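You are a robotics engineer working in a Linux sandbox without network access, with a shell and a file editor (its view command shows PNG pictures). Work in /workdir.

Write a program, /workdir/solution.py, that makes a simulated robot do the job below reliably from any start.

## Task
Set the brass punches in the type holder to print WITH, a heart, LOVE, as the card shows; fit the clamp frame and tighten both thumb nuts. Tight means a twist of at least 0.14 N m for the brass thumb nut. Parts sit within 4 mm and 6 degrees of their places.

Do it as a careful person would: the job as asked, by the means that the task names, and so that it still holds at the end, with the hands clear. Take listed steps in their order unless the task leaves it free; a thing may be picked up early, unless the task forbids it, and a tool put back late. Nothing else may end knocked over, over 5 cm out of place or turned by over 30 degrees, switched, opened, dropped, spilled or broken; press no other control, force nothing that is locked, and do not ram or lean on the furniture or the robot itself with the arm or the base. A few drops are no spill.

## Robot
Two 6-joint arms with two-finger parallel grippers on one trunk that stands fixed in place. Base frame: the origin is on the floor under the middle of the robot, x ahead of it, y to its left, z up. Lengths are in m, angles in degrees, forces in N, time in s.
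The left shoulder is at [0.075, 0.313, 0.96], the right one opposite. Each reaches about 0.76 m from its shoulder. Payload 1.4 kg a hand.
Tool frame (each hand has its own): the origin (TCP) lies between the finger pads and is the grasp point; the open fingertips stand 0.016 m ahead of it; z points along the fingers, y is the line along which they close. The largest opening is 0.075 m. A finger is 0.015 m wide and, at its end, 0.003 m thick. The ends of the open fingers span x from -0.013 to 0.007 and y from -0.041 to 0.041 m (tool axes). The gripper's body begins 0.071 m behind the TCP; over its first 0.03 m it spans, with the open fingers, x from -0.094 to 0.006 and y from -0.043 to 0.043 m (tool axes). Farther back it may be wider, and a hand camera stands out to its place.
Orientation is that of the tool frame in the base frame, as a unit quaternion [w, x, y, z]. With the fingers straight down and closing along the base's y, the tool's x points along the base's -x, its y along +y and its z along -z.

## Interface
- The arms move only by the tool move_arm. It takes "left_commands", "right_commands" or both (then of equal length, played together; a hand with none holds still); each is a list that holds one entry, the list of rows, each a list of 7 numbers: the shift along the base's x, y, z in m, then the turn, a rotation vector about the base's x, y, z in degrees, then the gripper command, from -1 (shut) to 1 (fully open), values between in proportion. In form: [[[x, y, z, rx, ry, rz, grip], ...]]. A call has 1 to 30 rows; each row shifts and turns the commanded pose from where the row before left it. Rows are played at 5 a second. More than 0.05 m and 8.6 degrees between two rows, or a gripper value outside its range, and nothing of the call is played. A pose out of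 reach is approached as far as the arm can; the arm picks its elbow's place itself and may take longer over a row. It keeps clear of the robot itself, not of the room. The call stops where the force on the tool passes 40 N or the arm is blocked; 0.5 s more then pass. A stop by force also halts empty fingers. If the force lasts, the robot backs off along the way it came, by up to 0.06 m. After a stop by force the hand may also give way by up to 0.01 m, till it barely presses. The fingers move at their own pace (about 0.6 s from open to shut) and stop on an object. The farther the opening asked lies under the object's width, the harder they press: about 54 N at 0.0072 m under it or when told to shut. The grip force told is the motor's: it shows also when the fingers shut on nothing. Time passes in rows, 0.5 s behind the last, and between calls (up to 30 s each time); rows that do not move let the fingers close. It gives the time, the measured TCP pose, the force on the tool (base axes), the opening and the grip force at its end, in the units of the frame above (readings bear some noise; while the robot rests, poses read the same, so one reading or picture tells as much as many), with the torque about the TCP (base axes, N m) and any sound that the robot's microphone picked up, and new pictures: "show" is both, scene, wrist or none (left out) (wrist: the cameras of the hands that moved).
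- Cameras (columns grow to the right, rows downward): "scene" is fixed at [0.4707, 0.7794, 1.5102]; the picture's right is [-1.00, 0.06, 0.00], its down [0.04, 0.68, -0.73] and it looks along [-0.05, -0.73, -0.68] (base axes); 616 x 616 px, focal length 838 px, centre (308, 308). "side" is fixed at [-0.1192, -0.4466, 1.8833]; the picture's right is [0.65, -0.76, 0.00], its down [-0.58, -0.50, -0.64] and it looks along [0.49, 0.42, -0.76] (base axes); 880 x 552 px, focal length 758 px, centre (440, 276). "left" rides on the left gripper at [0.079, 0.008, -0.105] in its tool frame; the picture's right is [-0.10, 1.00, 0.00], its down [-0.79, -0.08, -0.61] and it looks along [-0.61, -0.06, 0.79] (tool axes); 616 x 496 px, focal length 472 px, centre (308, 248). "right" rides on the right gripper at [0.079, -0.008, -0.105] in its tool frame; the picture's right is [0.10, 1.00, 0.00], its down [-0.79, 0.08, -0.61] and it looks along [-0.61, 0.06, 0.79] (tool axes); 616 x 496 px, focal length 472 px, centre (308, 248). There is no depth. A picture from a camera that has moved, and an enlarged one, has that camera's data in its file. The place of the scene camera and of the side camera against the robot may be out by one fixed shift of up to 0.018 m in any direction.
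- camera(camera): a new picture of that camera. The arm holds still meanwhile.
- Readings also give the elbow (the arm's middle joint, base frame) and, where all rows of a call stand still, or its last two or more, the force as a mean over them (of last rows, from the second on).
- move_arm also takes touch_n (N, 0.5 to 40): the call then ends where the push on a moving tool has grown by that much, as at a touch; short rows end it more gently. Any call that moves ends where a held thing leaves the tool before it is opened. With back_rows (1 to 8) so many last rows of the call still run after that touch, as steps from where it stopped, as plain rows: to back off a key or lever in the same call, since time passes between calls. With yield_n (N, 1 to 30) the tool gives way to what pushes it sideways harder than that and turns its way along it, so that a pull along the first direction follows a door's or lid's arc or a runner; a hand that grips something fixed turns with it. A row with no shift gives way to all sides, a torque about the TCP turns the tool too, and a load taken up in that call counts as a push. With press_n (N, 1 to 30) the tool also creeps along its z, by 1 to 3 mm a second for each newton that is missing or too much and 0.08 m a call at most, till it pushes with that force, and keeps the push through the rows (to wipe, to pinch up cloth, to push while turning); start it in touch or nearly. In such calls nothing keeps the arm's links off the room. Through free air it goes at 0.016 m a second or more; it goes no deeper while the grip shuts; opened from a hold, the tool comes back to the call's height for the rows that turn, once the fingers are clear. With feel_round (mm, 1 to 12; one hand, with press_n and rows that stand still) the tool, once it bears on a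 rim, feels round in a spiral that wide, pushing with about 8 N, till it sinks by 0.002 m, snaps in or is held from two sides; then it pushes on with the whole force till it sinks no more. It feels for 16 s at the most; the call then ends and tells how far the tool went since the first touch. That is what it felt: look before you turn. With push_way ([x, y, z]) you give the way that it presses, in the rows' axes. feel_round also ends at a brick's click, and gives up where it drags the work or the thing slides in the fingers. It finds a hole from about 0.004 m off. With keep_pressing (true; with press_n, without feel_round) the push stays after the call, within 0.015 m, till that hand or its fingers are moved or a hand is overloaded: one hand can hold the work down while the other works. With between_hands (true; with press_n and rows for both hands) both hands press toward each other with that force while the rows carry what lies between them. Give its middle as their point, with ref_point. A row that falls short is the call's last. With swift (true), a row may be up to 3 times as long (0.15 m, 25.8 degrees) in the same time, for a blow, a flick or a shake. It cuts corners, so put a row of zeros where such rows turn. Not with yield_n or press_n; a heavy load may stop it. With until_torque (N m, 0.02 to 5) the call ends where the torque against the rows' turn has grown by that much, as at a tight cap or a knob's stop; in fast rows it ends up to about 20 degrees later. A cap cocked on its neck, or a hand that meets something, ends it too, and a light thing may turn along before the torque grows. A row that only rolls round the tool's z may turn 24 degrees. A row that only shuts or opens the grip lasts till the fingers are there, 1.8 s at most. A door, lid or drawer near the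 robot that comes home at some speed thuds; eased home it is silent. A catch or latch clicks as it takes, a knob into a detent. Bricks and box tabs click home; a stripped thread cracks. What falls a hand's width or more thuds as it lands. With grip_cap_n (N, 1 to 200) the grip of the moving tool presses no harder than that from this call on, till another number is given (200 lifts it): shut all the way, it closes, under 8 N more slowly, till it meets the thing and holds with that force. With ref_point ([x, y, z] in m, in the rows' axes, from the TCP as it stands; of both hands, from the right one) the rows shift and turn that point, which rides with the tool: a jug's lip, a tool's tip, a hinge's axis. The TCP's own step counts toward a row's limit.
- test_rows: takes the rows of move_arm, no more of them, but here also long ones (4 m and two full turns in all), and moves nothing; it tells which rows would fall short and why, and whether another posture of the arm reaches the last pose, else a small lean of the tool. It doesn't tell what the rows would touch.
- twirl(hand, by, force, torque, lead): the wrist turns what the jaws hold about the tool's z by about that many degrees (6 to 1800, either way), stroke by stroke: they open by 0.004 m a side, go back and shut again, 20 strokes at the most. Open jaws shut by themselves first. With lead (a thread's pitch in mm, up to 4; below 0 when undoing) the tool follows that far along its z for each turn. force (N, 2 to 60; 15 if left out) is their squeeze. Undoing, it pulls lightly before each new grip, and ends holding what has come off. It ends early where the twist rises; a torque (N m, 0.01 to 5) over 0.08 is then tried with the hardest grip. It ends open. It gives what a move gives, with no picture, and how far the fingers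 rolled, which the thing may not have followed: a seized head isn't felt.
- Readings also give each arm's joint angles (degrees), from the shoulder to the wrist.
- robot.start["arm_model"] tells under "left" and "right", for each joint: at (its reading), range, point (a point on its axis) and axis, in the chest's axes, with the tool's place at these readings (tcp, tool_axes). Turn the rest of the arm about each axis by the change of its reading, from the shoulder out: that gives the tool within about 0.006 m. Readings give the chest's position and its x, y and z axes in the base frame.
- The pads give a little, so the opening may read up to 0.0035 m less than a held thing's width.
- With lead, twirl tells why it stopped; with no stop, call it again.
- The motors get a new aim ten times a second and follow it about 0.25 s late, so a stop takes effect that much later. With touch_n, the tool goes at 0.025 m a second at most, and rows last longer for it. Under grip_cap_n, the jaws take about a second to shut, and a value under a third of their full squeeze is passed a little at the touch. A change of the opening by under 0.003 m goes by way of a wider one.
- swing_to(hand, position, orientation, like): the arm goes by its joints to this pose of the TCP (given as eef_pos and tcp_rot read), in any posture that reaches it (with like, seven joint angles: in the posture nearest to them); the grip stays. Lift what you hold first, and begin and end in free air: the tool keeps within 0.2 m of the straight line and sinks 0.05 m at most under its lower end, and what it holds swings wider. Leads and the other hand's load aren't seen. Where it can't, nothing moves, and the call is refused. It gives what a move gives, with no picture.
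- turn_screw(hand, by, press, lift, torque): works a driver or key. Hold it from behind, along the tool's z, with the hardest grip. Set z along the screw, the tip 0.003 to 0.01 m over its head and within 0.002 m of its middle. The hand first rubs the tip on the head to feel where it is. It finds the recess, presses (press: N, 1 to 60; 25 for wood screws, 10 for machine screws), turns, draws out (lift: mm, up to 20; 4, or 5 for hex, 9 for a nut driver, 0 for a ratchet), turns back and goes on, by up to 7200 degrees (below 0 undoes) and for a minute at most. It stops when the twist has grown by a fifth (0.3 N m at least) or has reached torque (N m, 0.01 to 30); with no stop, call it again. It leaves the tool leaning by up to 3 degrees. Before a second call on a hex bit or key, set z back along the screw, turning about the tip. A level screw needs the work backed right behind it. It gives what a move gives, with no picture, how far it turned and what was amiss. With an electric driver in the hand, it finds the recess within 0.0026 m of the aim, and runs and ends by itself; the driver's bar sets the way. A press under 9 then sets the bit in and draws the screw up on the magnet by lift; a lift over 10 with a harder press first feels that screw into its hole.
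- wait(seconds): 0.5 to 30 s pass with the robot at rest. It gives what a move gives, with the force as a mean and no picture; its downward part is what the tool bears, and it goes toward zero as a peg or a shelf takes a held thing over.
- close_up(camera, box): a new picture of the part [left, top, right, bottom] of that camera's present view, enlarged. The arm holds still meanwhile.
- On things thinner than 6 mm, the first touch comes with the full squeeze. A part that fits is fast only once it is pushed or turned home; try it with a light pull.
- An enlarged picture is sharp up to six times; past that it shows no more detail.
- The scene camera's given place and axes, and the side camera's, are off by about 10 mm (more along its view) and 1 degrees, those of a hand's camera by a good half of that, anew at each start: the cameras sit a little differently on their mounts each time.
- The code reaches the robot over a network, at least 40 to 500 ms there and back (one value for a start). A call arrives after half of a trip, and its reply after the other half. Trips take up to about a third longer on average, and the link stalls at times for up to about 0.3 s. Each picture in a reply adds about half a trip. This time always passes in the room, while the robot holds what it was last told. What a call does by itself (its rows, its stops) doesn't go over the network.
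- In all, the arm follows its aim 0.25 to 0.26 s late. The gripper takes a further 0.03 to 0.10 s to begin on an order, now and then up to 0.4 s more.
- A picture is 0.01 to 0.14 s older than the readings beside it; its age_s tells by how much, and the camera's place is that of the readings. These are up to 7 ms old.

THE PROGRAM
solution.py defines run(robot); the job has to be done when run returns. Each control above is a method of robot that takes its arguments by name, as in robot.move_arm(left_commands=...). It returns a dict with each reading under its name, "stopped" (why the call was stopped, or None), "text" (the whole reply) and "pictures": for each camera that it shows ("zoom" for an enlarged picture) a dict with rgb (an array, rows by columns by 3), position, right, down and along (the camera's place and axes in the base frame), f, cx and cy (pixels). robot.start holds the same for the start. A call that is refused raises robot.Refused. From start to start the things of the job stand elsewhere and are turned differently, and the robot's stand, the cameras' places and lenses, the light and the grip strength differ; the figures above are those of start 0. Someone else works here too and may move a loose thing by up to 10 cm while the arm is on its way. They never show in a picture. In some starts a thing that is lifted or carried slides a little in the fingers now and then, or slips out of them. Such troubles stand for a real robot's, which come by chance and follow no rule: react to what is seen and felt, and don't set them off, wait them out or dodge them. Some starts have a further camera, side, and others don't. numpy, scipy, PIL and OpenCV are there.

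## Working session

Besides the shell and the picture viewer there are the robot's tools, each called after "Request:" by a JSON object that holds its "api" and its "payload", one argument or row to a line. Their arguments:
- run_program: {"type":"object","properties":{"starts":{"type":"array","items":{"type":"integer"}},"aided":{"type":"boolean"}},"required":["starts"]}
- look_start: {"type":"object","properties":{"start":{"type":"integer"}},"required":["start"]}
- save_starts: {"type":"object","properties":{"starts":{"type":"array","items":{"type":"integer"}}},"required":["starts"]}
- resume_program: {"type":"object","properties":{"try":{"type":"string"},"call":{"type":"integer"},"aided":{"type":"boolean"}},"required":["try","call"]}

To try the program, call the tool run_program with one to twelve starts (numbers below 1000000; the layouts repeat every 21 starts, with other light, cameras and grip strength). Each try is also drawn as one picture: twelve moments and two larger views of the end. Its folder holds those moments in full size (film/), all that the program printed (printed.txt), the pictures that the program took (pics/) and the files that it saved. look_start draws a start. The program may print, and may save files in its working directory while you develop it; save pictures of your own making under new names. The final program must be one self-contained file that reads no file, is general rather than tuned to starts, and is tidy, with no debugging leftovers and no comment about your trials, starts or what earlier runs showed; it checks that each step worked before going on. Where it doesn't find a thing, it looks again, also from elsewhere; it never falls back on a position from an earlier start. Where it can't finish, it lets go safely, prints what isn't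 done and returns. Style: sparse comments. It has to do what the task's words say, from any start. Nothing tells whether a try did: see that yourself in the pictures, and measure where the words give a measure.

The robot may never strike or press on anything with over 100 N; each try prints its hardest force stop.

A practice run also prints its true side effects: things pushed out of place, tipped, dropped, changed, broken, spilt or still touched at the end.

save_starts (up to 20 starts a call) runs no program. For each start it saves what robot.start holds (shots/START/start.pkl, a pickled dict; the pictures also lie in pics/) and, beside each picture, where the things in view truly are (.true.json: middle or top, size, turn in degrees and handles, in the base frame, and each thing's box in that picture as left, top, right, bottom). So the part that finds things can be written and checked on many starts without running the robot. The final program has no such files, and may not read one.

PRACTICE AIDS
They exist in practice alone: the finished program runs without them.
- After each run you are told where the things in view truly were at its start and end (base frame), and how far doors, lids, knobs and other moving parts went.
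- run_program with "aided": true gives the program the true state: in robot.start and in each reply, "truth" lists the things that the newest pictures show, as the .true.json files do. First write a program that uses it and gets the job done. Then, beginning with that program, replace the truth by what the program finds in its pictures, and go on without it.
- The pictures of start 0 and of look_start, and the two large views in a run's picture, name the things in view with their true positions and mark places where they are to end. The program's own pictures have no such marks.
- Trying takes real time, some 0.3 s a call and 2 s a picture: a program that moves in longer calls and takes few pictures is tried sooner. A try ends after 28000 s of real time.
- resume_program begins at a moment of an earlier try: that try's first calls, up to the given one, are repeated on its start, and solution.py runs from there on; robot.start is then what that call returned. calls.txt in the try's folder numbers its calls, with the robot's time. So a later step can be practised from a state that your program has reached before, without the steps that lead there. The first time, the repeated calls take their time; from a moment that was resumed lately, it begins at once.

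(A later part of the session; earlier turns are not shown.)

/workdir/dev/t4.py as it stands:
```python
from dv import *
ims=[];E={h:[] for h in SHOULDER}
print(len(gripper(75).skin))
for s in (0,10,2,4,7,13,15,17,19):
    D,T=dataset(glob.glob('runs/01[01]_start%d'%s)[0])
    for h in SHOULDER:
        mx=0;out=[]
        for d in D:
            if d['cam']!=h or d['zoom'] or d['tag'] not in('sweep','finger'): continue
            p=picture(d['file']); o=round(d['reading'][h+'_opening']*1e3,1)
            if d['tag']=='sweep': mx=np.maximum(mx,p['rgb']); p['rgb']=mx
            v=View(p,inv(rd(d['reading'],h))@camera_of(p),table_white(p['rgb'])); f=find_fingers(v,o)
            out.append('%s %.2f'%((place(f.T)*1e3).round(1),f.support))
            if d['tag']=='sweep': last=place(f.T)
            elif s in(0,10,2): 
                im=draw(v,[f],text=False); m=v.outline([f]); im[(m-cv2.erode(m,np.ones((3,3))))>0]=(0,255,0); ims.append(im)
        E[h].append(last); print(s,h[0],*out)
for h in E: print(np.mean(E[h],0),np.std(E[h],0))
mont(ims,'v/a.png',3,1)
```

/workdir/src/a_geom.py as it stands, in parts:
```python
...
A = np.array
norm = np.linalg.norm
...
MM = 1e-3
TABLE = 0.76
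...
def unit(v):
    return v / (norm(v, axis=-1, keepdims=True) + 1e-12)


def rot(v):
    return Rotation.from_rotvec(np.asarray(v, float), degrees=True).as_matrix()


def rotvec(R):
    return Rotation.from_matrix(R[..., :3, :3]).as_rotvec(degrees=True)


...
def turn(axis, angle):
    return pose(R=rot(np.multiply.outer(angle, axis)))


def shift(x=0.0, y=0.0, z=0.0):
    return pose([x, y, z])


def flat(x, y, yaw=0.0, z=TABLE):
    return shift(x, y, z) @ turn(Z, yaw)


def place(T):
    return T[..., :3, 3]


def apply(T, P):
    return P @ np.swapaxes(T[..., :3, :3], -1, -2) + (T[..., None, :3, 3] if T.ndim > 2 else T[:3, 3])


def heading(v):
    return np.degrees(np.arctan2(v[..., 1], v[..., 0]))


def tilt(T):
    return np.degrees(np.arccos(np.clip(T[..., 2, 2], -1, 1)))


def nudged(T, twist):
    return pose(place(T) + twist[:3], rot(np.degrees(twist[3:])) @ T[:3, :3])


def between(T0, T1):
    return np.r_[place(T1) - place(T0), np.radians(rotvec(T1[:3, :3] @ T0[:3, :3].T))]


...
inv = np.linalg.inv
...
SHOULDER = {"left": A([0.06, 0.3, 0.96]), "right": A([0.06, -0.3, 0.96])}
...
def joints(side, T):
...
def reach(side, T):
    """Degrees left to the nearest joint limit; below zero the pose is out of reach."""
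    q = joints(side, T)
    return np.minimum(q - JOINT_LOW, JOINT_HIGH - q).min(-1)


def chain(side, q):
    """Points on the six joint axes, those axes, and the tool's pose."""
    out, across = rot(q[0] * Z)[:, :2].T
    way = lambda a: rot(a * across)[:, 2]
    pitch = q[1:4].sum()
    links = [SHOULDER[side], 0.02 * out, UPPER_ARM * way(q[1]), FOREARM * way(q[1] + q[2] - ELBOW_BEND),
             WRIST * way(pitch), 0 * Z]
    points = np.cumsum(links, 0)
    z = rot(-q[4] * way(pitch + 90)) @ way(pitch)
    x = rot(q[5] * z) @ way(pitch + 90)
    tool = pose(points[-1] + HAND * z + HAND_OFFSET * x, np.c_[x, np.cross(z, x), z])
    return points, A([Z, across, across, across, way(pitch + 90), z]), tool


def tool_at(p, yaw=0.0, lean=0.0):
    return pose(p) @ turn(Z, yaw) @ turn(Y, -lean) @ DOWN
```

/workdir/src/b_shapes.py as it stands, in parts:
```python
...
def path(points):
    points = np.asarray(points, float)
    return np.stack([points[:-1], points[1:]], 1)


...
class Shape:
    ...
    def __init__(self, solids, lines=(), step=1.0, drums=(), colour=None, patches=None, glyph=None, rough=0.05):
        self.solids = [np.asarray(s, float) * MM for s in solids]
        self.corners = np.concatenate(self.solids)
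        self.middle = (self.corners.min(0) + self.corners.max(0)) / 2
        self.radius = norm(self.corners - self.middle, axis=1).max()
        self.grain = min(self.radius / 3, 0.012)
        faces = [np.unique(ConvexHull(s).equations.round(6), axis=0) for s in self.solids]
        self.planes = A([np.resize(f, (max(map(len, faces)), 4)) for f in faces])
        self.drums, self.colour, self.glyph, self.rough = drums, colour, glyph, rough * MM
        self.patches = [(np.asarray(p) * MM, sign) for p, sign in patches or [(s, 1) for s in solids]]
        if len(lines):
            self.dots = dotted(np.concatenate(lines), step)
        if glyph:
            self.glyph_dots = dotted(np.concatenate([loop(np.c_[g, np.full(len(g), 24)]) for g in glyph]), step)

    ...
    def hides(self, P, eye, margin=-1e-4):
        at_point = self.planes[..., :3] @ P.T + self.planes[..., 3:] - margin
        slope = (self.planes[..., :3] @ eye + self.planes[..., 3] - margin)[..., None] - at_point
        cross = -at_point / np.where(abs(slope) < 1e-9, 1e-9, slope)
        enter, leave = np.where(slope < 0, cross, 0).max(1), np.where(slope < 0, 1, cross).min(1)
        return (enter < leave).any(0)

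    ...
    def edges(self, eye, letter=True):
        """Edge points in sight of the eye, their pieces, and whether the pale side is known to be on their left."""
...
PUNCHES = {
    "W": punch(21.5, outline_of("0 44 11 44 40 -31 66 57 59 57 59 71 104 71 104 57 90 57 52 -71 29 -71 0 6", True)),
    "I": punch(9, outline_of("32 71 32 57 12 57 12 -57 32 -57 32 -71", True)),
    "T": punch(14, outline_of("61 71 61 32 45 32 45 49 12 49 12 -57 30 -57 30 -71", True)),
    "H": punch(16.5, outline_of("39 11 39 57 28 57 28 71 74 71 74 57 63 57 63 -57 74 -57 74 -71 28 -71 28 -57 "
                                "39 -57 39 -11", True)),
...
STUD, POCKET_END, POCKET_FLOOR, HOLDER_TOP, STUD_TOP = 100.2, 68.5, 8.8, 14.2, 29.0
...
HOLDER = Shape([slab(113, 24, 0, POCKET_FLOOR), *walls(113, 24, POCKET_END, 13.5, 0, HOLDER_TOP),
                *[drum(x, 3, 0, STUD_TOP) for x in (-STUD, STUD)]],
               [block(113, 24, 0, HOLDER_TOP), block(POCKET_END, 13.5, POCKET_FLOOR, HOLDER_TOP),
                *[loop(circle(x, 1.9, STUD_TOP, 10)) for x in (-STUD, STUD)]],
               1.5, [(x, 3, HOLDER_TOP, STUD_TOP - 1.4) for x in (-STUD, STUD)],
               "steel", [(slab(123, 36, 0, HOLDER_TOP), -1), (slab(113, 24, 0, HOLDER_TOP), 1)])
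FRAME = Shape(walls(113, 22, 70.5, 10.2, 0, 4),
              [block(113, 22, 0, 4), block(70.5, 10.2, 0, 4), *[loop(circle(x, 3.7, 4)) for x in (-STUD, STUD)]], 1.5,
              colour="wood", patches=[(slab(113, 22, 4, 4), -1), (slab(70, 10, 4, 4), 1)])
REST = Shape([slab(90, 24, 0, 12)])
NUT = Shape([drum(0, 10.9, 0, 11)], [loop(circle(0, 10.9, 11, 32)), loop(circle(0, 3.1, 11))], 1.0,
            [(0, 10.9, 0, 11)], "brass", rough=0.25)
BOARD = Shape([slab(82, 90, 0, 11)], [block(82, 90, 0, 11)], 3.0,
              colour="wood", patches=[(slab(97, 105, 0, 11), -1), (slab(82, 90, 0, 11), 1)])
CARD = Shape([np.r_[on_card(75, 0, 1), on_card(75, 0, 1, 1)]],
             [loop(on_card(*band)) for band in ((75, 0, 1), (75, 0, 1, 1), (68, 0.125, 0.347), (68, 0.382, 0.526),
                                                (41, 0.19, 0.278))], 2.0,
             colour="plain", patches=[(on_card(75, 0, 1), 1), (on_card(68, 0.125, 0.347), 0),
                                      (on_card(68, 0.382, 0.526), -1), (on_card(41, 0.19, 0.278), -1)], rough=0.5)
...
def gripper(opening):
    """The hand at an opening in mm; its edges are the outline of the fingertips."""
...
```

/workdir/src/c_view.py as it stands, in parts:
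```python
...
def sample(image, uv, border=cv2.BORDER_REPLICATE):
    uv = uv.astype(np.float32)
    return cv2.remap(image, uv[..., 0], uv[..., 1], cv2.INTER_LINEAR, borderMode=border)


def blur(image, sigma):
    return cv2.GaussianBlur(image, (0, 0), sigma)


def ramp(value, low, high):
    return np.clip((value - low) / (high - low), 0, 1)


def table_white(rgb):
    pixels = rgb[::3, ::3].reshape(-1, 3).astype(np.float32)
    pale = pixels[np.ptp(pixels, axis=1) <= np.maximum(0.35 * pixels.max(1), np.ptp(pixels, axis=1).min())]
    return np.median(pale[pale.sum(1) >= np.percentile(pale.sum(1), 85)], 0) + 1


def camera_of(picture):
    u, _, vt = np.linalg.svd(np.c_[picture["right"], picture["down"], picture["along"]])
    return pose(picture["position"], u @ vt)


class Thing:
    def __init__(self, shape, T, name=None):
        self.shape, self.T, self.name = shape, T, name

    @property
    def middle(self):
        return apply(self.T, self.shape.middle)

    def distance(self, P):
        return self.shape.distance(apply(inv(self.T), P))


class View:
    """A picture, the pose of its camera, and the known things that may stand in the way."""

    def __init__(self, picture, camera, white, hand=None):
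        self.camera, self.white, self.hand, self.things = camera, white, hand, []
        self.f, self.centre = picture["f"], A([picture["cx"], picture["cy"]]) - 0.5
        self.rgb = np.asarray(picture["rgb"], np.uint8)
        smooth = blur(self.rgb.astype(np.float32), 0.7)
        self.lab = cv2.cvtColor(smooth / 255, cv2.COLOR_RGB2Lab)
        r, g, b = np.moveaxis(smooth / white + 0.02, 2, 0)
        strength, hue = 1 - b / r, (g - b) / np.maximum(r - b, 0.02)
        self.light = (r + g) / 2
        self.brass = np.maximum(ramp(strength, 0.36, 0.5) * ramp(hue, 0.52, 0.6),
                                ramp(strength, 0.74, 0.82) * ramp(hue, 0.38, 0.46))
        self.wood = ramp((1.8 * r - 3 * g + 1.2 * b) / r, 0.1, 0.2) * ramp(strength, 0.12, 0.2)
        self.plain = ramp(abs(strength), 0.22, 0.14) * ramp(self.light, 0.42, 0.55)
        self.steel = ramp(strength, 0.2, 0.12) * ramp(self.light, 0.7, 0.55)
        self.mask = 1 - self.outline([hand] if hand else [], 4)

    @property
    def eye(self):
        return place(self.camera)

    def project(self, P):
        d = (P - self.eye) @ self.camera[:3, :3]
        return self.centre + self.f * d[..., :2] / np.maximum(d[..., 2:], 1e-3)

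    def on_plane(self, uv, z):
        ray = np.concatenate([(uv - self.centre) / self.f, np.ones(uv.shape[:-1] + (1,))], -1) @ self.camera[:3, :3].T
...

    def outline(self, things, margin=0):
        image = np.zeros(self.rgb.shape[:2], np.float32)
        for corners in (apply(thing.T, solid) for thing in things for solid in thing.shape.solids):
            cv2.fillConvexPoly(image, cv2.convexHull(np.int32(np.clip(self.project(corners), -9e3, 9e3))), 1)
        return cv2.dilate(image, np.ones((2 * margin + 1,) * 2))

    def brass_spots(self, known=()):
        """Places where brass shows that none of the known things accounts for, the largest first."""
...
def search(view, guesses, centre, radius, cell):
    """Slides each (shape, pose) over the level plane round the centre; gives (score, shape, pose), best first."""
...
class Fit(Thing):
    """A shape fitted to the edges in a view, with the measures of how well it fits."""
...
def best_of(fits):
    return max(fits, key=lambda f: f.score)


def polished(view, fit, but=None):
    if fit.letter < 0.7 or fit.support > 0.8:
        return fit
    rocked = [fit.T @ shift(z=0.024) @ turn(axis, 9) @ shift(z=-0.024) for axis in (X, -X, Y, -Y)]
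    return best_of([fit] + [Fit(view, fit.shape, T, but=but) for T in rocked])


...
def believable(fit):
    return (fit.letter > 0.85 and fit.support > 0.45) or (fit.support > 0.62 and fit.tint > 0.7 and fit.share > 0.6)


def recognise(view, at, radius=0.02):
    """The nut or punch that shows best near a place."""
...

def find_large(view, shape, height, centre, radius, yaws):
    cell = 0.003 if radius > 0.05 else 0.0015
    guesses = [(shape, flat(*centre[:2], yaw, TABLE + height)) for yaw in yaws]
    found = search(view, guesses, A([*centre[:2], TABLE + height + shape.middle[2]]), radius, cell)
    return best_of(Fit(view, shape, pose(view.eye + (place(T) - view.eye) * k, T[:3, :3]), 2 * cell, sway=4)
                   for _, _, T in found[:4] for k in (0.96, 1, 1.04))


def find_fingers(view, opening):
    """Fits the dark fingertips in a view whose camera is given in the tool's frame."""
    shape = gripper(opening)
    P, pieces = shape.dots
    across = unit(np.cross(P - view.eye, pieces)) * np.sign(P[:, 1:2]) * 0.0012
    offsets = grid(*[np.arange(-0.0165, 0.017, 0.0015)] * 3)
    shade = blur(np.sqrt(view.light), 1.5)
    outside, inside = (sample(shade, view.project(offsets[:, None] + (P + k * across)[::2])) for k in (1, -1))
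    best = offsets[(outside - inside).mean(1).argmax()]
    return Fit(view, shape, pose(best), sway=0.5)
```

```bash
cd /workdir
python - <<'E'
s=open('/workdir/src/a_geom.py').read()
s=s.replace("A([Z, across, across, across, way(pitch + 90), z])","A([Z, across, across, across, -way(pitch + 90), z])")
s=s.replace('''def rot(v):
    return Rotation.from_rotvec(np.asarray(v, float), degrees=True).as_matrix()
''','''def rot(v):
    return Rotation.from_rotvec(np.array(v, float), degrees=True).as_matrix()
''')
open('/workdir/src/a_geom.py','w').write(s)
s=open('/workdir/src/c_view.py').read()
a=s.index("class Thing:"); b=s.index("    def outline(")
s=s[:a]+'''class Thing:
    def __init__(self, shape, T):
        self.shape, self.T, self.named, self.moves = shape, T, False, 0

    @property
    def middle(self):
        return apply(self.T, self.shape.middle)

    def distance(self, P):
        return self.shape.distance(apply(inv(self.T), P))


class Lens:
    """A camera's pose and optics, and the known things that may stand in its way."""

    def __init__(self, picture):
        self.camera, self.hand, self.things = camera_of(picture), None, []
        self.f, self.centre = picture["f"], A([picture["cx"], picture["cy"]]) - 0.5
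        self.size = A(np.shape(picture["rgb"])[1::-1])

    @property
    def eye(self):
        return place(self.camera)

    def project(self, P):
        d = (P - self.eye) @ self.camera[:3, :3]
        return self.centre + self.f * d[..., :2] / np.maximum(d[..., 2:], 1e-3)

    def on_plane(self, uv, z):
        ray = np.concatenate([(uv - self.centre) / self.f, np.ones(uv.shape[:-1] + (1,))], -1) @ self.camera[:3, :3].T
        return self.eye + ray * (z - self.eye[2]) / np.minimum(ray[..., 2:], -1e-3)

    def scale(self, p):
        return self.f / norm(p - self.eye, axis=-1)

    def inside(self, P, border=3):
        uv = self.project(P)
        return ((uv > border) & (uv < self.size - 1 - border)).all(-1)

    def shows(self, P, but=None):
        seen = self.inside(P)
        for thing in self.things + [self.hand] * bool(self.hand):
            gap = norm(np.cross(unit(P - self.eye), thing.middle - self.eye), axis=-1).min(initial=1)
            if thing is not but and gap < thing.shape.radius:
                back = inv(thing.T)
                margin = 8e-4 if thing is self.hand else -3e-4
                seen &= ~thing.shape.hides(apply(back, P), apply(back, self.eye), margin)
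        return seen

    def share(self, thing):
        return self.shows(apply(thing.T, thing.shape.edges(apply(inv(thing.T), self.eye))[0]), thing).mean()


class View(Lens):
    def __init__(self, picture, white):
        super().__init__(picture)
        smooth = blur(np.asarray(picture["rgb"], np.float32), 0.7)
        self.lab = cv2.cvtColor(smooth / 255, cv2.COLOR_RGB2Lab)
        r, g, b = np.moveaxis(smooth / np.float32(white) + 0.02, 2, 0)
        strength, hue = 1 - b / r, (g - b) / np.maximum(r - b, 0.02)
        self.light = (r + g) / 2
        self.brass = np.maximum(ramp(strength, 0.36, 0.5) * ramp(hue, 0.52, 0.6),
                                ramp(strength, 0.74, 0.82) * ramp(hue, 0.38, 0.46))
        self.wood = ramp((1.8 * r - 3 * g + 1.2 * b) / r, 0.1, 0.2) * ramp(strength, 0.12, 0.2)
        self.plain = ramp(abs(strength), 0.25, 0.18) * ramp(self.light, 0.5, 0.62)
        self.steel = ramp(strength, 0.2, 0.12) * ramp(self.light, 0.7, 0.55)
        self.mask = np.ones_like(self.light)

'''+s[b:]
s=s.replace("np.zeros(self.rgb.shape[:2], np.float32)","np.zeros_like(self.light)")
a=s.index("def find_large"); b=s.index("def find_fingers")
s=s[:a]+'''def refit(view, shape, poses, radius, but=None, sway=10.0):
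    """The best fit of a shape within a radius of some poses that share a place."""
    cell = np.clip(radius / 40, MM, 3 * MM)
    found = search(view, [(shape, T) for T in poses], apply(poses[0], shape.middle), radius, cell)
    starts = [pose(view.eye + (place(T) - view.eye) * k, T[:3, :3]) for _, _, T in found[:2 + 2 * (radius > 0.05)]
              for k in ((0.96, 1, 1.04) if radius > 0.02 and shape.radius > 0.05 else (1,))]
    return best_of(Fit(view, shape, T, 2 * cell, but, sway=sway) for T in starts + poses[:1])


'''+s[b:]
open('/workdir/src/c_view.py','w').write(s)
E
cat > src/d_map.py <<'E'
# ---------------------------------------------------------------- where the hands and the things truly are

def gravity(points, axes, tool):
    """Rough torque of the arm's own weight on each joint."""
    middles = np.r_[(points[:4] + points[1:5]) / 2, [points[4], points[4] + 0.09 * tool[:3, 2]]]
    weights = A([0, 12, 10, 4, 4, 6.0])
    return A([np.cross(weights[j:] @ (middles[j:] - points[j]), -Z) @ axes[j] for j in range(6)])


class Map:
    """A Kalman filter over the poses of the things and the errors of the arms and of the scene camera.

    An arm has six joint offsets, six sags, six plays, a shift of its tool and a turn of its camera."""
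    FIRST = {"left": 0, "right": 24, "scene": 48}
    PLAY = np.radians(0.15)

    def __init__(self):
        arm = np.repeat([0.023, 0.003, self.PLAY, 0.001, 0.008], [6, 6, 6, 3, 3])
        self.P = np.diag(np.r_[arm, arm, np.repeat([0.015, 0.017], 3)] ** 2)
        self.errors, self.things = np.zeros(54), []

    def of(self, camera):
        return self.errors[self.FIRST[camera]:][:24]

    def slot(self, thing):
        return 54 + 6 * self.things.index(thing) + np.arange(6)

    def tool(self, side, read):
        e, q = self.of(side), joints(side, read)
        points, axes, nominal = chain(side, q)
        bent = chain(side, q + np.degrees(e[:6] + e[6:12] * gravity(points, axes, nominal) + e[12:18]))[2]
        return bent @ inv(nominal) @ read @ shift(*e[18:21])

    def reading_for(self, side, T):
        read = T
        for _ in range(3):
            read = read @ inv(self.tool(side, read)) @ T
        return read

    def moved(self, side, travel):
        keep, k = np.exp(-0.02 - travel / 12), self.FIRST[side] + 12 + np.arange(6)
        self.errors[k] *= keep
        self.P[k] *= keep
        self.P[:, k] *= keep
        self.P[k, k] += (1 - keep ** 2) * self.PLAY ** 2

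    def gradient(self, view, thing):
        """How the errors would show in the thing's pose, as the view gives it."""
        H, p, first = np.zeros((6, len(self.P))), place(thing.T), self.FIRST[view.name]
        screws = lambda points, axes: np.c_[np.cross(axes, p - points), axes].T
        if view.name == "scene":
            H[:, first:first + 6] = np.c_[np.eye(6, 3), screws(view.eye, np.eye(3))]
        else:
            points, axes, tool = chain(view.name, joints(view.name, view.hand.T))
            S = screws(points, axes)
            H[:, first:first + 24] = np.c_[S, S * gravity(points, axes, tool), S, np.eye(6, 3) @ tool[:3, :3],
                                           screws(place(tool), tool[:3, :3].T)]
        H[:, self.slot(thing)] = -np.eye(6)
        return H

    def doubt(self, view, thing):
        H = self.gradient(view, thing)[:3]
        return np.sqrt(np.trace(H @ self.P @ H.T))

    def update(self, H, miss, noise, gate=np.inf):
        S = H @ self.P @ H.T + noise
        if miss @ np.linalg.solve(S, miss) > gate:
            return False
        K = np.linalg.solve(S, H @ self.P).T
        step, keep = K @ miss, np.eye(len(self.P)) - K @ H
        self.P = keep @ self.P @ keep.T + K @ noise @ K.T
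        self.errors += step[:54]
        for thing, twist in zip(self.things, step[54:].reshape(-1, 6)):
            thing.T = nudged(thing.T, twist)
        return True

    def remove(self, thing):
        if thing in self.things:
            self.P = np.delete(np.delete(self.P, self.slot(thing), 0), self.slot(thing), 1)
            self.things.remove(thing)

    def put(self, thing, T, spread=0.003):
        self.remove(thing)
        thing.T = T
        self.things.append(thing)
        self.P = np.pad(self.P, (0, 6))
        self.loosen(thing, np.repeat([spread, 20 * spread], 3))

    def loosen(self, thing, spread):
        self.P[self.slot(thing), self.slot(thing)] += np.square(spread)

    def observe(self, view, thing, fit):
        if not (thing in self.things and self.update(self.gradient(view, thing), between(fit.T, thing.T),
                                                     fit.covariance, 25)):
            self.put(thing, fit.T, 0.05)
            self.update(self.gradient(view, thing), np.zeros(6), fit.covariance)

    def settle(self, thing, floor):
        """Uses that the thing lies on one of its faces at that height, if so it seems."""
        faces = thing.shape.hull
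        face = faces[(faces[:, :3] @ thing.T[2, :3]).argmin()]
        down = thing.T[:3, :3] @ face[:3]
        H = np.zeros((3, len(self.P)))
        H[:, self.slot(thing)[2:5]] = np.eye(3)
        miss = np.r_[floor - face[3] - thing.T[2, 3], np.cross(down, -Z)[:2]]
        return self.update(H, miss, np.diag([3e-4, 4e-3, 4e-3]) ** 2, 14)


E
python - <<'E'
s=open('/workdir/src/b_shapes.py').read()
s=s.replace("        self.planes = ","        self.hull = ConvexHull(self.corners).equations\n        self.planes = ")
open('/workdir/src/b_shapes.py','w').write(s)
E
cat > src/e_arm.py <<'E'
# ---------------------------------------------------------------- arms

class Trouble(Exception):
    pass


class Arm:
    """Moves one hand between true poses."""

    def __init__(self, world, side):
        self.world, self.robot, self.map, self.side = world, world.robot, world.map, side
        self.held, self.in_hand, self.asked, self.read = None, None, 0.075, None
        self.note(self.robot.start)
        self.given_mount = self.mount = inv(self.read) @ camera_of(self.robot.start["pictures"][side])
        outward = np.sign(SHOULDER[side][1])
        self.home = tool_at(SHOULDER[side] + [0.2, 0.1 * outward, 0.02], 25 * outward)

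    def note(self, reply):
        w, x, y, z = reply[self.side + "_tcp_rot"]
        before, self.read = self.read, pose(reply[self.side + "_eef_pos"], Rotation.from_quat([x, y, z, w]).as_matrix())
        self.opening, self.force = reply[self.side + "_opening"], A(reply[self.side + "_force"])
        if before is not None:
            self.map.moved(self.side, abs(joints(self.side, self.read) - joints(self.side, before)).max())
        return reply

    @property
    def pose(self):
        return self.map.tool(self.side, self.read)

    def play(self, rows, **options):
        rows = [[*map(float, row), float(np.clip(self.asked / 0.0375 - 1, -1, 1))] for row in rows]
        for first in range(0, len(rows), 30):
            reply = self.note(self.robot.move_arm(**{self.side + "_commands": [rows[first:first + 30]]}, **options))
            if reply["stopped"]:
                break
        return reply

    def follow(self, poses, step=0.045, rest=1, **options):
        rows, last = [], self.read
        for T in poses:
            read = self.map.reading_for(self.side, T)
            d, last = between(last, read) * np.repeat([1, 180 / np.pi], 3), read
            count = int(max(norm(d[:3]) / step, norm(d[3:]) / 8.3)) + 1
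            rows += [d / count] * count
        return self.play(rows + [np.zeros(6)] * rest, **options)

    def go(self, T, step=0.015, within=None, **options):
        """A straight move; with a tolerance it is repeated till the hand has got there."""
        reply = self.follow([T], step, **options)
        for _ in range(4 if within else 0):
            if reply["stopped"] or norm(place(T) - place(self.pose)) < within:
                break
            reply = self.follow([T], step, **options)
        return reply

    def grip(self, opening, **options):
        self.asked = opening
        return self.play([np.zeros(6)], **options)

    def route(self, goal):
        """Poses from here to the goal, no higher than is needed to clear what stands on the table."""
        start = self.pose
        q0, q1 = joints(self.side, start), joints(self.side, goal)
        way = norm(place(goal) - place(start))
        best = None
        for rise in (0, 0.02, 0.045, 0.08, 0.13, 0.19):
            t = np.linspace(0, 1, 3 + int(max(abs(q1 - q0).max() / 6.5, (way + 2.5 * rise) / 0.035)))[:, None]
            edge = min(0.45, rise / (way + 2.5 * rise + 1e-3) + 1e-3)
            s = ramp(t, 0.7 * edge, 1 - 0.7 * edge)
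            poses = A([chain(self.side, q)[2] for q in q0 + s * (q1 - q0)])
            poses[:, :3, 3] = place(start) + s * (place(goal) - place(start)) + rise * ramp(
                np.minimum(t, 1 - t), 0, edge) * Z
            for _ in range(25):
                beyond = reach(self.side, poses[1:-1]) < min(2, reach(self.side, goal), reach(self.side, start))
                poses[1:-1, :2, 3] += 0.006 * beyond[:, None] * unit(SHOULDER[self.side] - place(poses[1:-1]))[:, :2]
            room = self.world.room_for_hand(poses, max(self.opening, self.asked), self.held, self.in_hand)
            lack = (np.minimum(0.02, min(room[0], room[-1]) + 0.1 * np.minimum(t, 1 - t)[:, 0] - 0.002) - room).max()
            if best is None or lack < best[0]:
                best = lack, [*poses[1:-1], goal]
            if lack <= 0:
                break
        return best[1]

    def travel(self, goal):
        for _ in range(3):
            for other in self.world.arms.values():
                if other is not self and norm(place(other.pose) - place(other.home)) > 0.06:
                    other.follow(other.route(other.home))
            if not self.follow(self.route(goal))["stopped"]:
                return
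            self.go(shift(z=0.02) @ self.pose)
        raise Trouble("the %s arm is blocked" % self.side)


E
cat > src/f_world.py <<'E'
# ---------------------------------------------------------------- finding and keeping track of things

LARGE = {BOARD: (0, range(-45, 136, 4), 0.65, 0.8), FRAME: (0.012, range(-130, -49, 3), 0.62, 0.58),
         HOLDER: (0, range(-130, -49, 3), 0.52, 0.55), CARD: (0, range(-120, -59, 4), 0.5, 0.5)}
CELL, CORNER, CELLS = 0.005, A([0.2, -0.7]), (281, 131)


def small(thing):
    return thing.shape.radius < 0.03


class World:
    def __init__(self, robot):
        self.robot, self.map = robot, Map()
        self.arms = {side: Arm(self, side) for side in SHOULDER}
        self.white, self.dull, self.rest, self.surveys = {}, [], None, 0
        self.to_edge = self.to_clutter = np.ones(CELLS, np.float32)

    @property
    def things(self):
        return self.map.things + [self.rest] * bool(self.rest)

    def get(self, shape):
        return next((t for t in self.map.things if t.shape is shape and (t.named or not small(t))), None)

    def aim(self, lens):
        """Gives a lens the best present estimate of its pose."""
        lens.things, arm = self.things, self.arms.get(lens.name)
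        if not arm:
            lens.camera = nudged(lens.given, self.map.of("scene"))
            return lens
        tool = self.map.tool(arm.side, lens.given @ inv(arm.given_mount))
        lens.camera = tool @ pose(R=rot(np.degrees(self.map.of(arm.side)[21:]))) @ arm.mount
        lens.hand = Thing(gripper(round(lens.opening / MM, 1)), tool)
        if arm.held:
            arm.held.T = tool @ arm.in_hand
            lens.things = self.things + [arm.held]
        return lens

    def view(self, camera, whole=None, around=None, half=0.05):
        if whole is None:
            picture = self.robot.camera(camera=camera)["pictures"][camera]
        else:
            reach_px = whole.size / whole.size[0] * np.clip(half * whole.scale(around), 52, 300)
            middle = np.clip(whole.project(around), reach_px, whole.size - reach_px)
            box = [int(c) for c in (*(middle - reach_px), *(middle + reach_px))]
            picture = self.robot.close_up(camera=camera, box=box)["pictures"]["zoom"]
        view = View(picture, self.white.setdefault(camera, table_white(np.asarray(picture["rgb"]))))
        view.name, view.given = camera, view.camera
        if camera in self.arms:
            view.opening = self.arms[camera].opening
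            view.mask -= view.outline([self.aim(view).hand], int(0.008 * view.f))
        return self.aim(view)

    def calibrate(self, arm):
        """Finds where the fingertips are for the hand's camera; the brightest of several pictures shows them best."""
        inward, brightest, fits = -np.sign(SHOULDER[arm.side][1]), 0, []
        for azimuth, lean in ((25, 0), (5, 5), (15, -10), (35, 15), (-10, 0), (20, 25)):
            arm.travel(self.lookout(arm, inward * azimuth, 0.33, lean))
            picture = self.robot.camera(camera=arm.side)["pictures"][arm.side]
            brightest = np.maximum(brightest, np.asarray(picture["rgb"]))
            self.white[arm.side] = table_white(brightest)
            view = View(dict(picture, rgb=brightest), self.white[arm.side])
            view.camera = arm.given_mount
            fits.append(find_fingers(view, round(arm.opening / MM, 1)))
            if len(fits) > 1 and fits[-1].support > 0.93:
                break
        arm.mount = inv(best_of(fits).T) @ arm.given_mount

    def lookout(self, arm, azimuth, radius, lean, height=0.97):
        return tool_at(SHOULDER[arm.side] * [1, 1, 0] + rot(azimuth * Z) @ [radius, 0, height], azimuth, lean)

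    def record(self, view, thing, fit):
        thing.named |= fit.letter > 0.85
        if thing.shape is NUT:
            fit.T = fit.T @ turn(Z, heading((inv(fit.T) @ thing.T)[:3, 0]))
        self.map.observe(view, thing, fit)
        board, holder = self.get(BOARD), self.get(HOLDER)
        floors = [TABLE + 0.012, TABLE] if thing.shape is FRAME else [TABLE]
        if small(thing) and holder and holder.distance(place(thing.T) * [1, 1, 0] + (TABLE + 0.004) * Z) < 0:
            floors = [TABLE + POCKET_FLOOR * MM] * (thing.shape is not NUT)
        elif small(thing) and (not board or board.distance(thing.middle * [1, 1, 0] + TABLE * Z) < 0.01):
            floors = []
        floor = next((z for z in floors if self.map.settle(thing, z)), TABLE)
        if thing.shape is FRAME and floor > TABLE:
            self.rest = Thing(REST, thing.T @ shift(z=-0.012))
        self.aim(view)

    def track(self, view, thing):
        """Fits a known thing again near its place; tells whether it is there."""
        radius = np.clip(2.5 * self.map.doubt(view, thing) + 0.005, 0.008, 0.06)
        spin = 2 if not small(thing) else 8
        poses = [pose(thing.middle) @ turn(Z, k * spin) @ pose(-thing.middle) @ thing.T for k in (0, 1, -1, 2, -2)]
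        fit = refit(view, thing.shape, poses, radius, thing, 10 if small(thing) else 3)
        if small(thing):
            fit = polished(view, fit, thing)
            facing = thing.shape.faces(apply(inv(fit.T), view.eye)) and fit.letter
            good = believable(fit) and (not facing or fit.letter > 0.85)
        else:
            good = fit.support > LARGE[thing.shape][2] - 0.05 and fit.share > 0.2
        if good:
            self.record(view, thing, fit)
        return good

    def seek_large(self, view, shape):
        height, yaws, support, tint = LARGE[shape]
        mask = view.mask
        view.mask = mask * (1 - view.outline([t for t in self.things if t.shape in (FRAME, BOARD) and shape is HOLDER]))
        fit = refit(view, shape, [flat(0.55, 0, yaw, TABLE + height) for yaw in yaws], 0.42, sway=4)
        view.mask = mask
        if fit.support > support and fit.tint > tint and fit.share > 0.65:
            self.record(view, Thing(shape, fit.T), fit)

    def study(self, view, wanted):
        """Accounts for the punches and nuts in a close view; gives those that are seen."""
        visible = [t for t in self.map.things if small(t) and wanted(t.middle) and view.share(t) > 0.6]
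        missing = [t for t in sorted(visible, key=lambda t: norm(t.middle - view.eye)) if not self.track(view, t)]
        seen, tried = [t for t in visible if t not in missing], []
        while True:
            view.things = [t for t in view.things if t not in missing]
            spots = [p for p in view.brass_spots(self.brassy(view.things)) if wanted(p) and
                     view.inside(p, 0.016 * view.scale(p)) and all(norm(p - q) > 0.006 for q in tried)]
            if not spots:
                break
            tried.append(spots[0])
            mask = view.mask
            view.mask = mask * (1 - view.outline(self.brassy(view.things)))
            fit = recognise(view, spots[0])
            view.mask = mask
            if not believable(fit) or abs(fit.middle[2] - TABLE - 0.02) > 0.06:
                self.dull.append(spots[0])
                continue
            kin = [t for t in missing if (t.shape is NUT) == (fit.shape is NUT) and norm(t.middle - fit.middle) < 0.03]
            thing = (fit.letter > 0.85 and self.get(fit.shape)) or (kin[0] if kin else Thing(fit.shape, fit.T))
            missing = [t for t in missing if t is not thing]
            self.map.remove(thing)
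            thing.shape, thing.named = fit.shape, False
            self.record(view, thing, fit)
            seen.append(thing)
        for thing in missing:
            if view.share(thing) > 0.85 and self.brass_on(view, thing) < 0.3:
                self.map.remove(thing)
        self.aim(view)
        return seen

    @staticmethod
    def brassy(things):
        return [t for t in things if small(t) or t.shape is CARD]

    @staticmethod
    def brass_on(view, thing):
        area = view.outline([thing]) * view.mask
        return (view.brass * area).sum() / (area.sum() + 1)

    def scan(self, camera, focus=None, radius=0.06):
        """Brings the map up to date with what a camera shows, round a focus or everywhere."""
        view = self.view(camera)
        wanted = lambda p: focus is None or norm((p - focus)[:2]) < radius
        view.seen = []
        for shape in LARGE:
            thing = self.get(shape)
            if thing and (focus is None or thing.distance(focus) < radius) and view.share(thing) > 0.25:
                if self.track(view, thing):
                    view.seen.append(thing)
                elif view.share(thing) > 0.8 and focus is None and shape in (HOLDER, FRAME):
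                    self.map.remove(thing)
            if not self.get(shape) and focus is None:
                self.seek_large(view, shape)
        if focus is not None:
            close = [t for t in self.map.things if small(t) and wanted(t.middle) and view.share(t) > 0.6]
            view.seen += [t for t in close if view.scale(t.middle) > 2200 and self.track(view, t)]
        zoomed = []
        while len(zoomed) < 12:
            doubtful = [t.middle for t in self.map.things if small(t) and t not in view.seen and view.share(t) > 0.7
                        and (focus is not None or self.brass_on(view, t) < 0.25 or self.map.doubt(view, t) > 0.006)]
            strange = [p for p in view.brass_spots(self.brassy(view.things)) if view.inside(p, 0.014 * view.scale(p))
                       and sum(norm(p - q) < 0.02 for q in self.dull) < 2 + self.surveys]
            places = [p for p in doubtful + strange if wanted(p) and view.scale(p) > 500 + 400 * (camera != "scene")
                      and all(norm(view.project(p) - q) > 0.025 * view.scale(p) for q in zoomed)]
            if not places:
                break
            zoomed.append(view.project(places[0]))
            view.seen += self.study(self.view(camera, view, places[0], 0.06), wanted)
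            self.aim(view)
        return view

    def survey(self, done=lambda: False):
        """Looks the table over with every camera, each time from slightly other places."""
        rng, views = np.random.default_rng(self.surveys), []
        for arm in self.arms.values():
            arm.travel(arm.home)
        views.append(self.scan("scene"))
        for side, inward in (("left", -1), ("right", 1)):
            for azimuth, radius, lean in ((-10, 0.3, 5), (10, 0.36, 25), (40, 0.36, 22), (40, 0.27, 0), (-5, 0.25, 0)):
                if done():
                    return views
                jitter = rng.uniform(-1, 1, 3) * [14, 0.03, 6] * (self.surveys > 0)
                self.arms[side].travel(self.lookout(self.arms[side], *A([inward * azimuth, radius, lean]) + jitter))
                views.append(self.scan(side))
        self.surveys += 1
        return views

    def chart_table(self, views):
        """Maps the bare table: its edges, and the things on it that are no part of the job."""
        cells = np.dstack([*np.meshgrid(*(CORNER[k] + CELL * np.arange(CELLS[1 - k]) for k in (0, 1))),
                           np.full(CELLS, TABLE)])
        votes, weights = np.zeros((2, *CELLS), np.float32)
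        for view in map(self.aim, views):
            clear = view.mask * (1 - view.outline(self.things, int(0.006 * view.f / (view.eye[2] - TABLE))))
            weight = sample(clear, view.project(cells), cv2.BORDER_CONSTANT) * (view.scale(cells) / 1000) ** 2
            votes += weight * sample(view.plain, view.project(cells))
            weights += weight
        bare = cv2.morphologyEx(np.uint8(votes > 0.45 * weights), cv2.MORPH_OPEN, np.ones((3, 3)))
        for thing in self.things:
            bare |= thing.distance(cells * [1, 1, 0] + thing.middle[2] * Z) < 0.012
        _, labels, stats, _ = cv2.connectedComponentsWithStats(bare)
        table = np.zeros(CELLS, np.uint8)
        cv2.fillConvexPoly(table, cv2.convexHull(cv2.findNonZero(np.uint8(labels == 1 + stats[1:, 4].argmax()))), 1)
        self.to_edge = CELL * cv2.distanceTransform(np.pad(table, 1), cv2.DIST_L2, 5)[1:-1, 1:-1]
        clutter = cv2.morphologyEx(np.uint8((bare == 0) & (weights > 0) & (self.to_edge > 0.015)), cv2.MORPH_OPEN,
                                   np.ones((2, 2)))
        self.to_clutter = CELL * (cv2.distanceTransform(1 - clutter, cv2.DIST_L2, 5) - 1)

    @staticmethod
    def lookup(chart, P):
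        i, j = np.moveaxis(((P[..., :2] - CORNER) / CELL).round().astype(int), -1, 0)
        return chart[np.clip(j, 0, CELLS[0] - 1), np.clip(i, 0, CELLS[1] - 1)]

    def room(self, P, but=(), table=True, limit=0.03):
        """The distance from each point to the nearest thing, up to a limit."""
        room = np.minimum(limit, P[..., 2] - TABLE if table else np.full(P.shape[:-1], limit))
        for thing in self.things:
            if thing not in but:
                near = norm(P - thing.middle, axis=-1) < thing.shape.radius + limit
                extra = 0.012 * (thing.shape is CARD)
                room[near] = np.minimum(room[near], thing.distance(P[near]) - extra)
        return room

    def room_for_hand(self, poses, opening, held=None, in_hand=None, but=()):
        skin = gripper(round(opening / MM)).skin
        if held:
            skin = np.r_[skin, apply(in_hand, held.shape.dots[0][::4])]
        return self.room(apply(A(poses), skin), but).min(-1)


E
cat > dev/tail.py <<'E'


# ================================================================ development only
import pickle, time, traceback
np.set_printoptions(linewidth=200,suppress=True,precision=4)
NAME={v:k for k,v in PUNCHES.items()}; NAME.update({NUT:'nut',HOLDER:'holder',FRAME:'frame',BOARD:'board',CARD:'card',REST:'rest'})
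LOG=[]; LINES=[]; NPIC=[0]; NOW=[0.]
def say(*a):
    LINES.append('%3d p%-3d %5.0f '%(len(LOG),NPIC[0],NOW[0])+' '.join(('%.2f'%x if isinstance(x,(float,np.floating)) else str(x)) for x in a))
def mm(v): return np.round(np.asarray(v)*1e3,1)
def nm(t): return NAME.get(t.shape,'?')+('' if t.named or t.shape.glyph is None else '?')
def ps(T): return '%s yaw %.1f tilt %.1f'%(mm(place(T)),heading(T[:3,0]),tilt(T))
class Spy:
    def __init__(s,r): s.r=r; s.start=r.start; s.Refused=r.Refused
    def __getattr__(s,n):
        def call(**k):
            try: r=getattr(s.r,n)(**k)
            except s.Refused as e: LOG.append((n,k,{'refused':str(e)})); say('REFUSED',n,str(e)[:200]); raise
            LOG.append((n,k,{a:({c:{x:y for x,y in p.items() if x!='rgb'} for c,p in b.items()} if a=='pictures' else b) for a,b in r.items()}))
            NPIC[0]+=len(r.get('pictures') or {}); NOW[0]=r.get('t',NOW[0])
            ex=[l for l in r['text'].split('\n') if l.strip() and not l.startswith(('t:','left_','right_','chest','zoom','The picture')) and 'joints allow' not in l and n not in('close_up','camera')]
            if ex or r.get('stopped'): say('   ##',n,r.get('stopped'),[e[:260] for e in ex])
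            return r
        return call
def wrap(cls,name,before=None,after=None):
    f=getattr(cls,name)
    def g(*a,**k):
        if before: before(*a,**k)
        r=f(*a,**k)
        if after: after(r,*a,**k)
        return r
    setattr(cls,name,g)
WORLD=[]
wrap(World,'__init__',after=lambda r,s,*a: WORLD.append(s))
wrap(World,'record',before=lambda s,v,t,f: setattr(s,'_was',(t.T.copy(),t in s.map.things)),after=lambda r,s,v,t,f: (f.shape.radius>.03 or not s._was[1] or norm(place(t.T)-place(s._was[0]))>.001) and say('  saw' if s._was[1] else '  NEW',v.name[0],nm(t),ps(t.T),'d',mm(place(t.T)-place(s._was[0])),'sup',f.support,'tint',f.tint,'let',float(f.letter),'sh',f.share))
wrap(World,'track',after=lambda r,s,v,t: r or say('  miss',v.name[0],nm(t)))
wrap(World,'calibrate',after=lambda r,s,a: say('mount',a.side,mm(place(a.mount)-place(a.given_mount)),rotvec(a.mount@inv(a.given_mount)).round(2)))
def dump():
    w=WORLD[-1]
    for t in w.map.things: say('MAP',nm(t),ps(t.T))
    for h in SHOULDER:
        e=w.map.of(h); say(h,'dq',np.degrees(e[:6]).round(1),'sag',(e[6:12]*1e3).round(1),'shift',mm(e[18:21]),'cam',np.degrees(e[21:]).round(2))
def guarded(main):
    def run(robot):
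        t0=time.process_time()
        try: main(Spy(robot))
        except Exception: print(traceback.format_exc()[-900:]); say(traceback.format_exc())
        finally:
            if WORLD: dump()
            if not getattr(robot,'replay',False):
                open('trace.txt','w').write('\n'.join(LINES)+'\n'); pickle.dump((LOG,{k:v for k,v in robot.start.items()}),open('log.pkl','wb'))
            print('calls',len(LOG),'pics',NPIC[0],'t',NOW[0],'cpu %.0f'%(time.process_time()-t0))
    return run
E
cat > dev/y1.py <<'E'
def main(robot):
    w=World(robot)
    for a in w.arms.values(): w.calibrate(a)
    views=w.survey(); w.chart_table(views)
    cv2.imwrite('chart.png',np.dstack([w.to_edge>0,w.to_clutter>0,np.clip(w.to_edge*20,0,1)])[::-1,::-1].transpose(1,0,2)*255.)
run=guarded(main)
E
cat > mk.sh <<'E'
#!/bin/bash
# mk.sh [dev files...] : build solution.py
cat src/*.py "$@" > solution.py && python -c "import ast;ast.parse(open('solution.py').read())" && wc -l solution.py
E
chmod +x mk.sh; ./mk.sh dev/tail.py dev/y1.py
python - <<'E'
import sys;sys.path.insert(0,'dev')
from dv import *
q=A([10,30,80,40,20,50.]); p,ax,T=chain('right',q)
for j in range(6):
    d=between(T,chain('right',q+np.eye(6)[j]*.01)[2])/np.radians(.01); print(abs(d-np.r_[np.cross(ax[j],place(T)-p[j]),ax[j]]).max().round(4),end=' ')
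print(gravity(p,ax,T))
E
```

```text
1121 solution.py
0.0 0.0 0.0 0.0 0.0 0.0 [ 0.      9.4193  5.4593  0.6959 -0.1599 -0.    ]
```

Request:
{"api": "run_program", "payload": {
  "starts": [0],
  "aided": true
}}

```text
start 0: the program ran to its end; ended at 69 s after 61 calls; force stops 0; side effects: none; picture: runs/012_start0/film.png
truly, at the start (base frame, m): type holder middle [0.653, -0.032, 0.775], turned -92.0 degrees; letter w punch middle [0.486, 0.035, 0.772], turned 25.0 degrees; letter i punch middle [0.543, 0.3, 0.764], turned 102.0 degrees; letter t punch middle [0.46, 0.216, 0.772], turned -91.0 degrees; letter h punch middle [0.495, 0.157, 0.783], turned 78.0 degrees; heart punch middle [0.686, 0.246, 0.772], turned -48.0 degrees; letter l punch middle [0.533, 0.344, 0.772], turned -162.0 degrees; letter o punch middle [0.682, 0.143, 0.772], turned -15.0 degrees; letter v punch middle [0.614, 0.34, 0.772], turned 82.0 degrees; letter e punch middle [0.451, 0.236, 0.766], turned -117.0 degrees; clamp frame middle [0.56, -0.036, 0.774], turned -94.0 degrees; brass thumb nut middle [0.492, -0.052, 0.765], turned 175.0 degrees; brass thumb nut middle [0.489, -0.164, 0.765], turned -24.0 degrees; frame rest middle [0.56, -0.036, 0.766], turned -94.0 degrees; setting card middle [0.634, -0.247, 0.815], turned -95.0 degrees; letter n punch middle [0.568, 0.181, 0.78], turned -90.0 degrees
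truly, at the end (base frame, m): type holder middle [0.653, -0.032, 0.775], turned -92.0 degrees; letter w punch middle [0.486, 0.035, 0.772], turned 25.0 degrees; letter i punch middle [0.543, 0.3, 0.764], turned 102.0 degrees; letter t punch middle [0.46, 0.216, 0.772], turned -91.0 degrees; letter h punch middle [0.495, 0.157, 0.783], turned 78.0 degrees; heart punch middle [0.686, 0.246, 0.772], turned -48.0 degrees; letter l punch middle [0.533, 0.344, 0.772], turned -162.0 degrees; letter o punch middle [0.682, 0.143, 0.772], turned -15.0 degrees; letter v punch middle [0.614, 0.34, 0.772], turned 82.0 degrees; letter e punch middle [0.451, 0.236, 0.766], turned -117.0 degrees; clamp frame middle [0.56, -0.036, 0.774], turned -94.0 degrees; brass thumb nut middle [0.492, -0.052, 0.765], turned 175.0 degrees; brass thumb nut middle [0.489, -0.164, 0.765], turned -24.0 degrees; setting card middle [0.634, -0.247, 0.815], turned -95.0 degrees; type board middle [0.568, 0.2, 0.765], turned -90.0 degrees; letter n punch middle [0.568, 0.181, 0.78], turned -90.0 degrees
[ WARN:0@96.833] global loadsave.cpp:1063 imwrite_ Unsupported depth image for selected encoder is fallbacked to CV_8U.
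calls 61 pics 41 t 68.5 cpu 25
```

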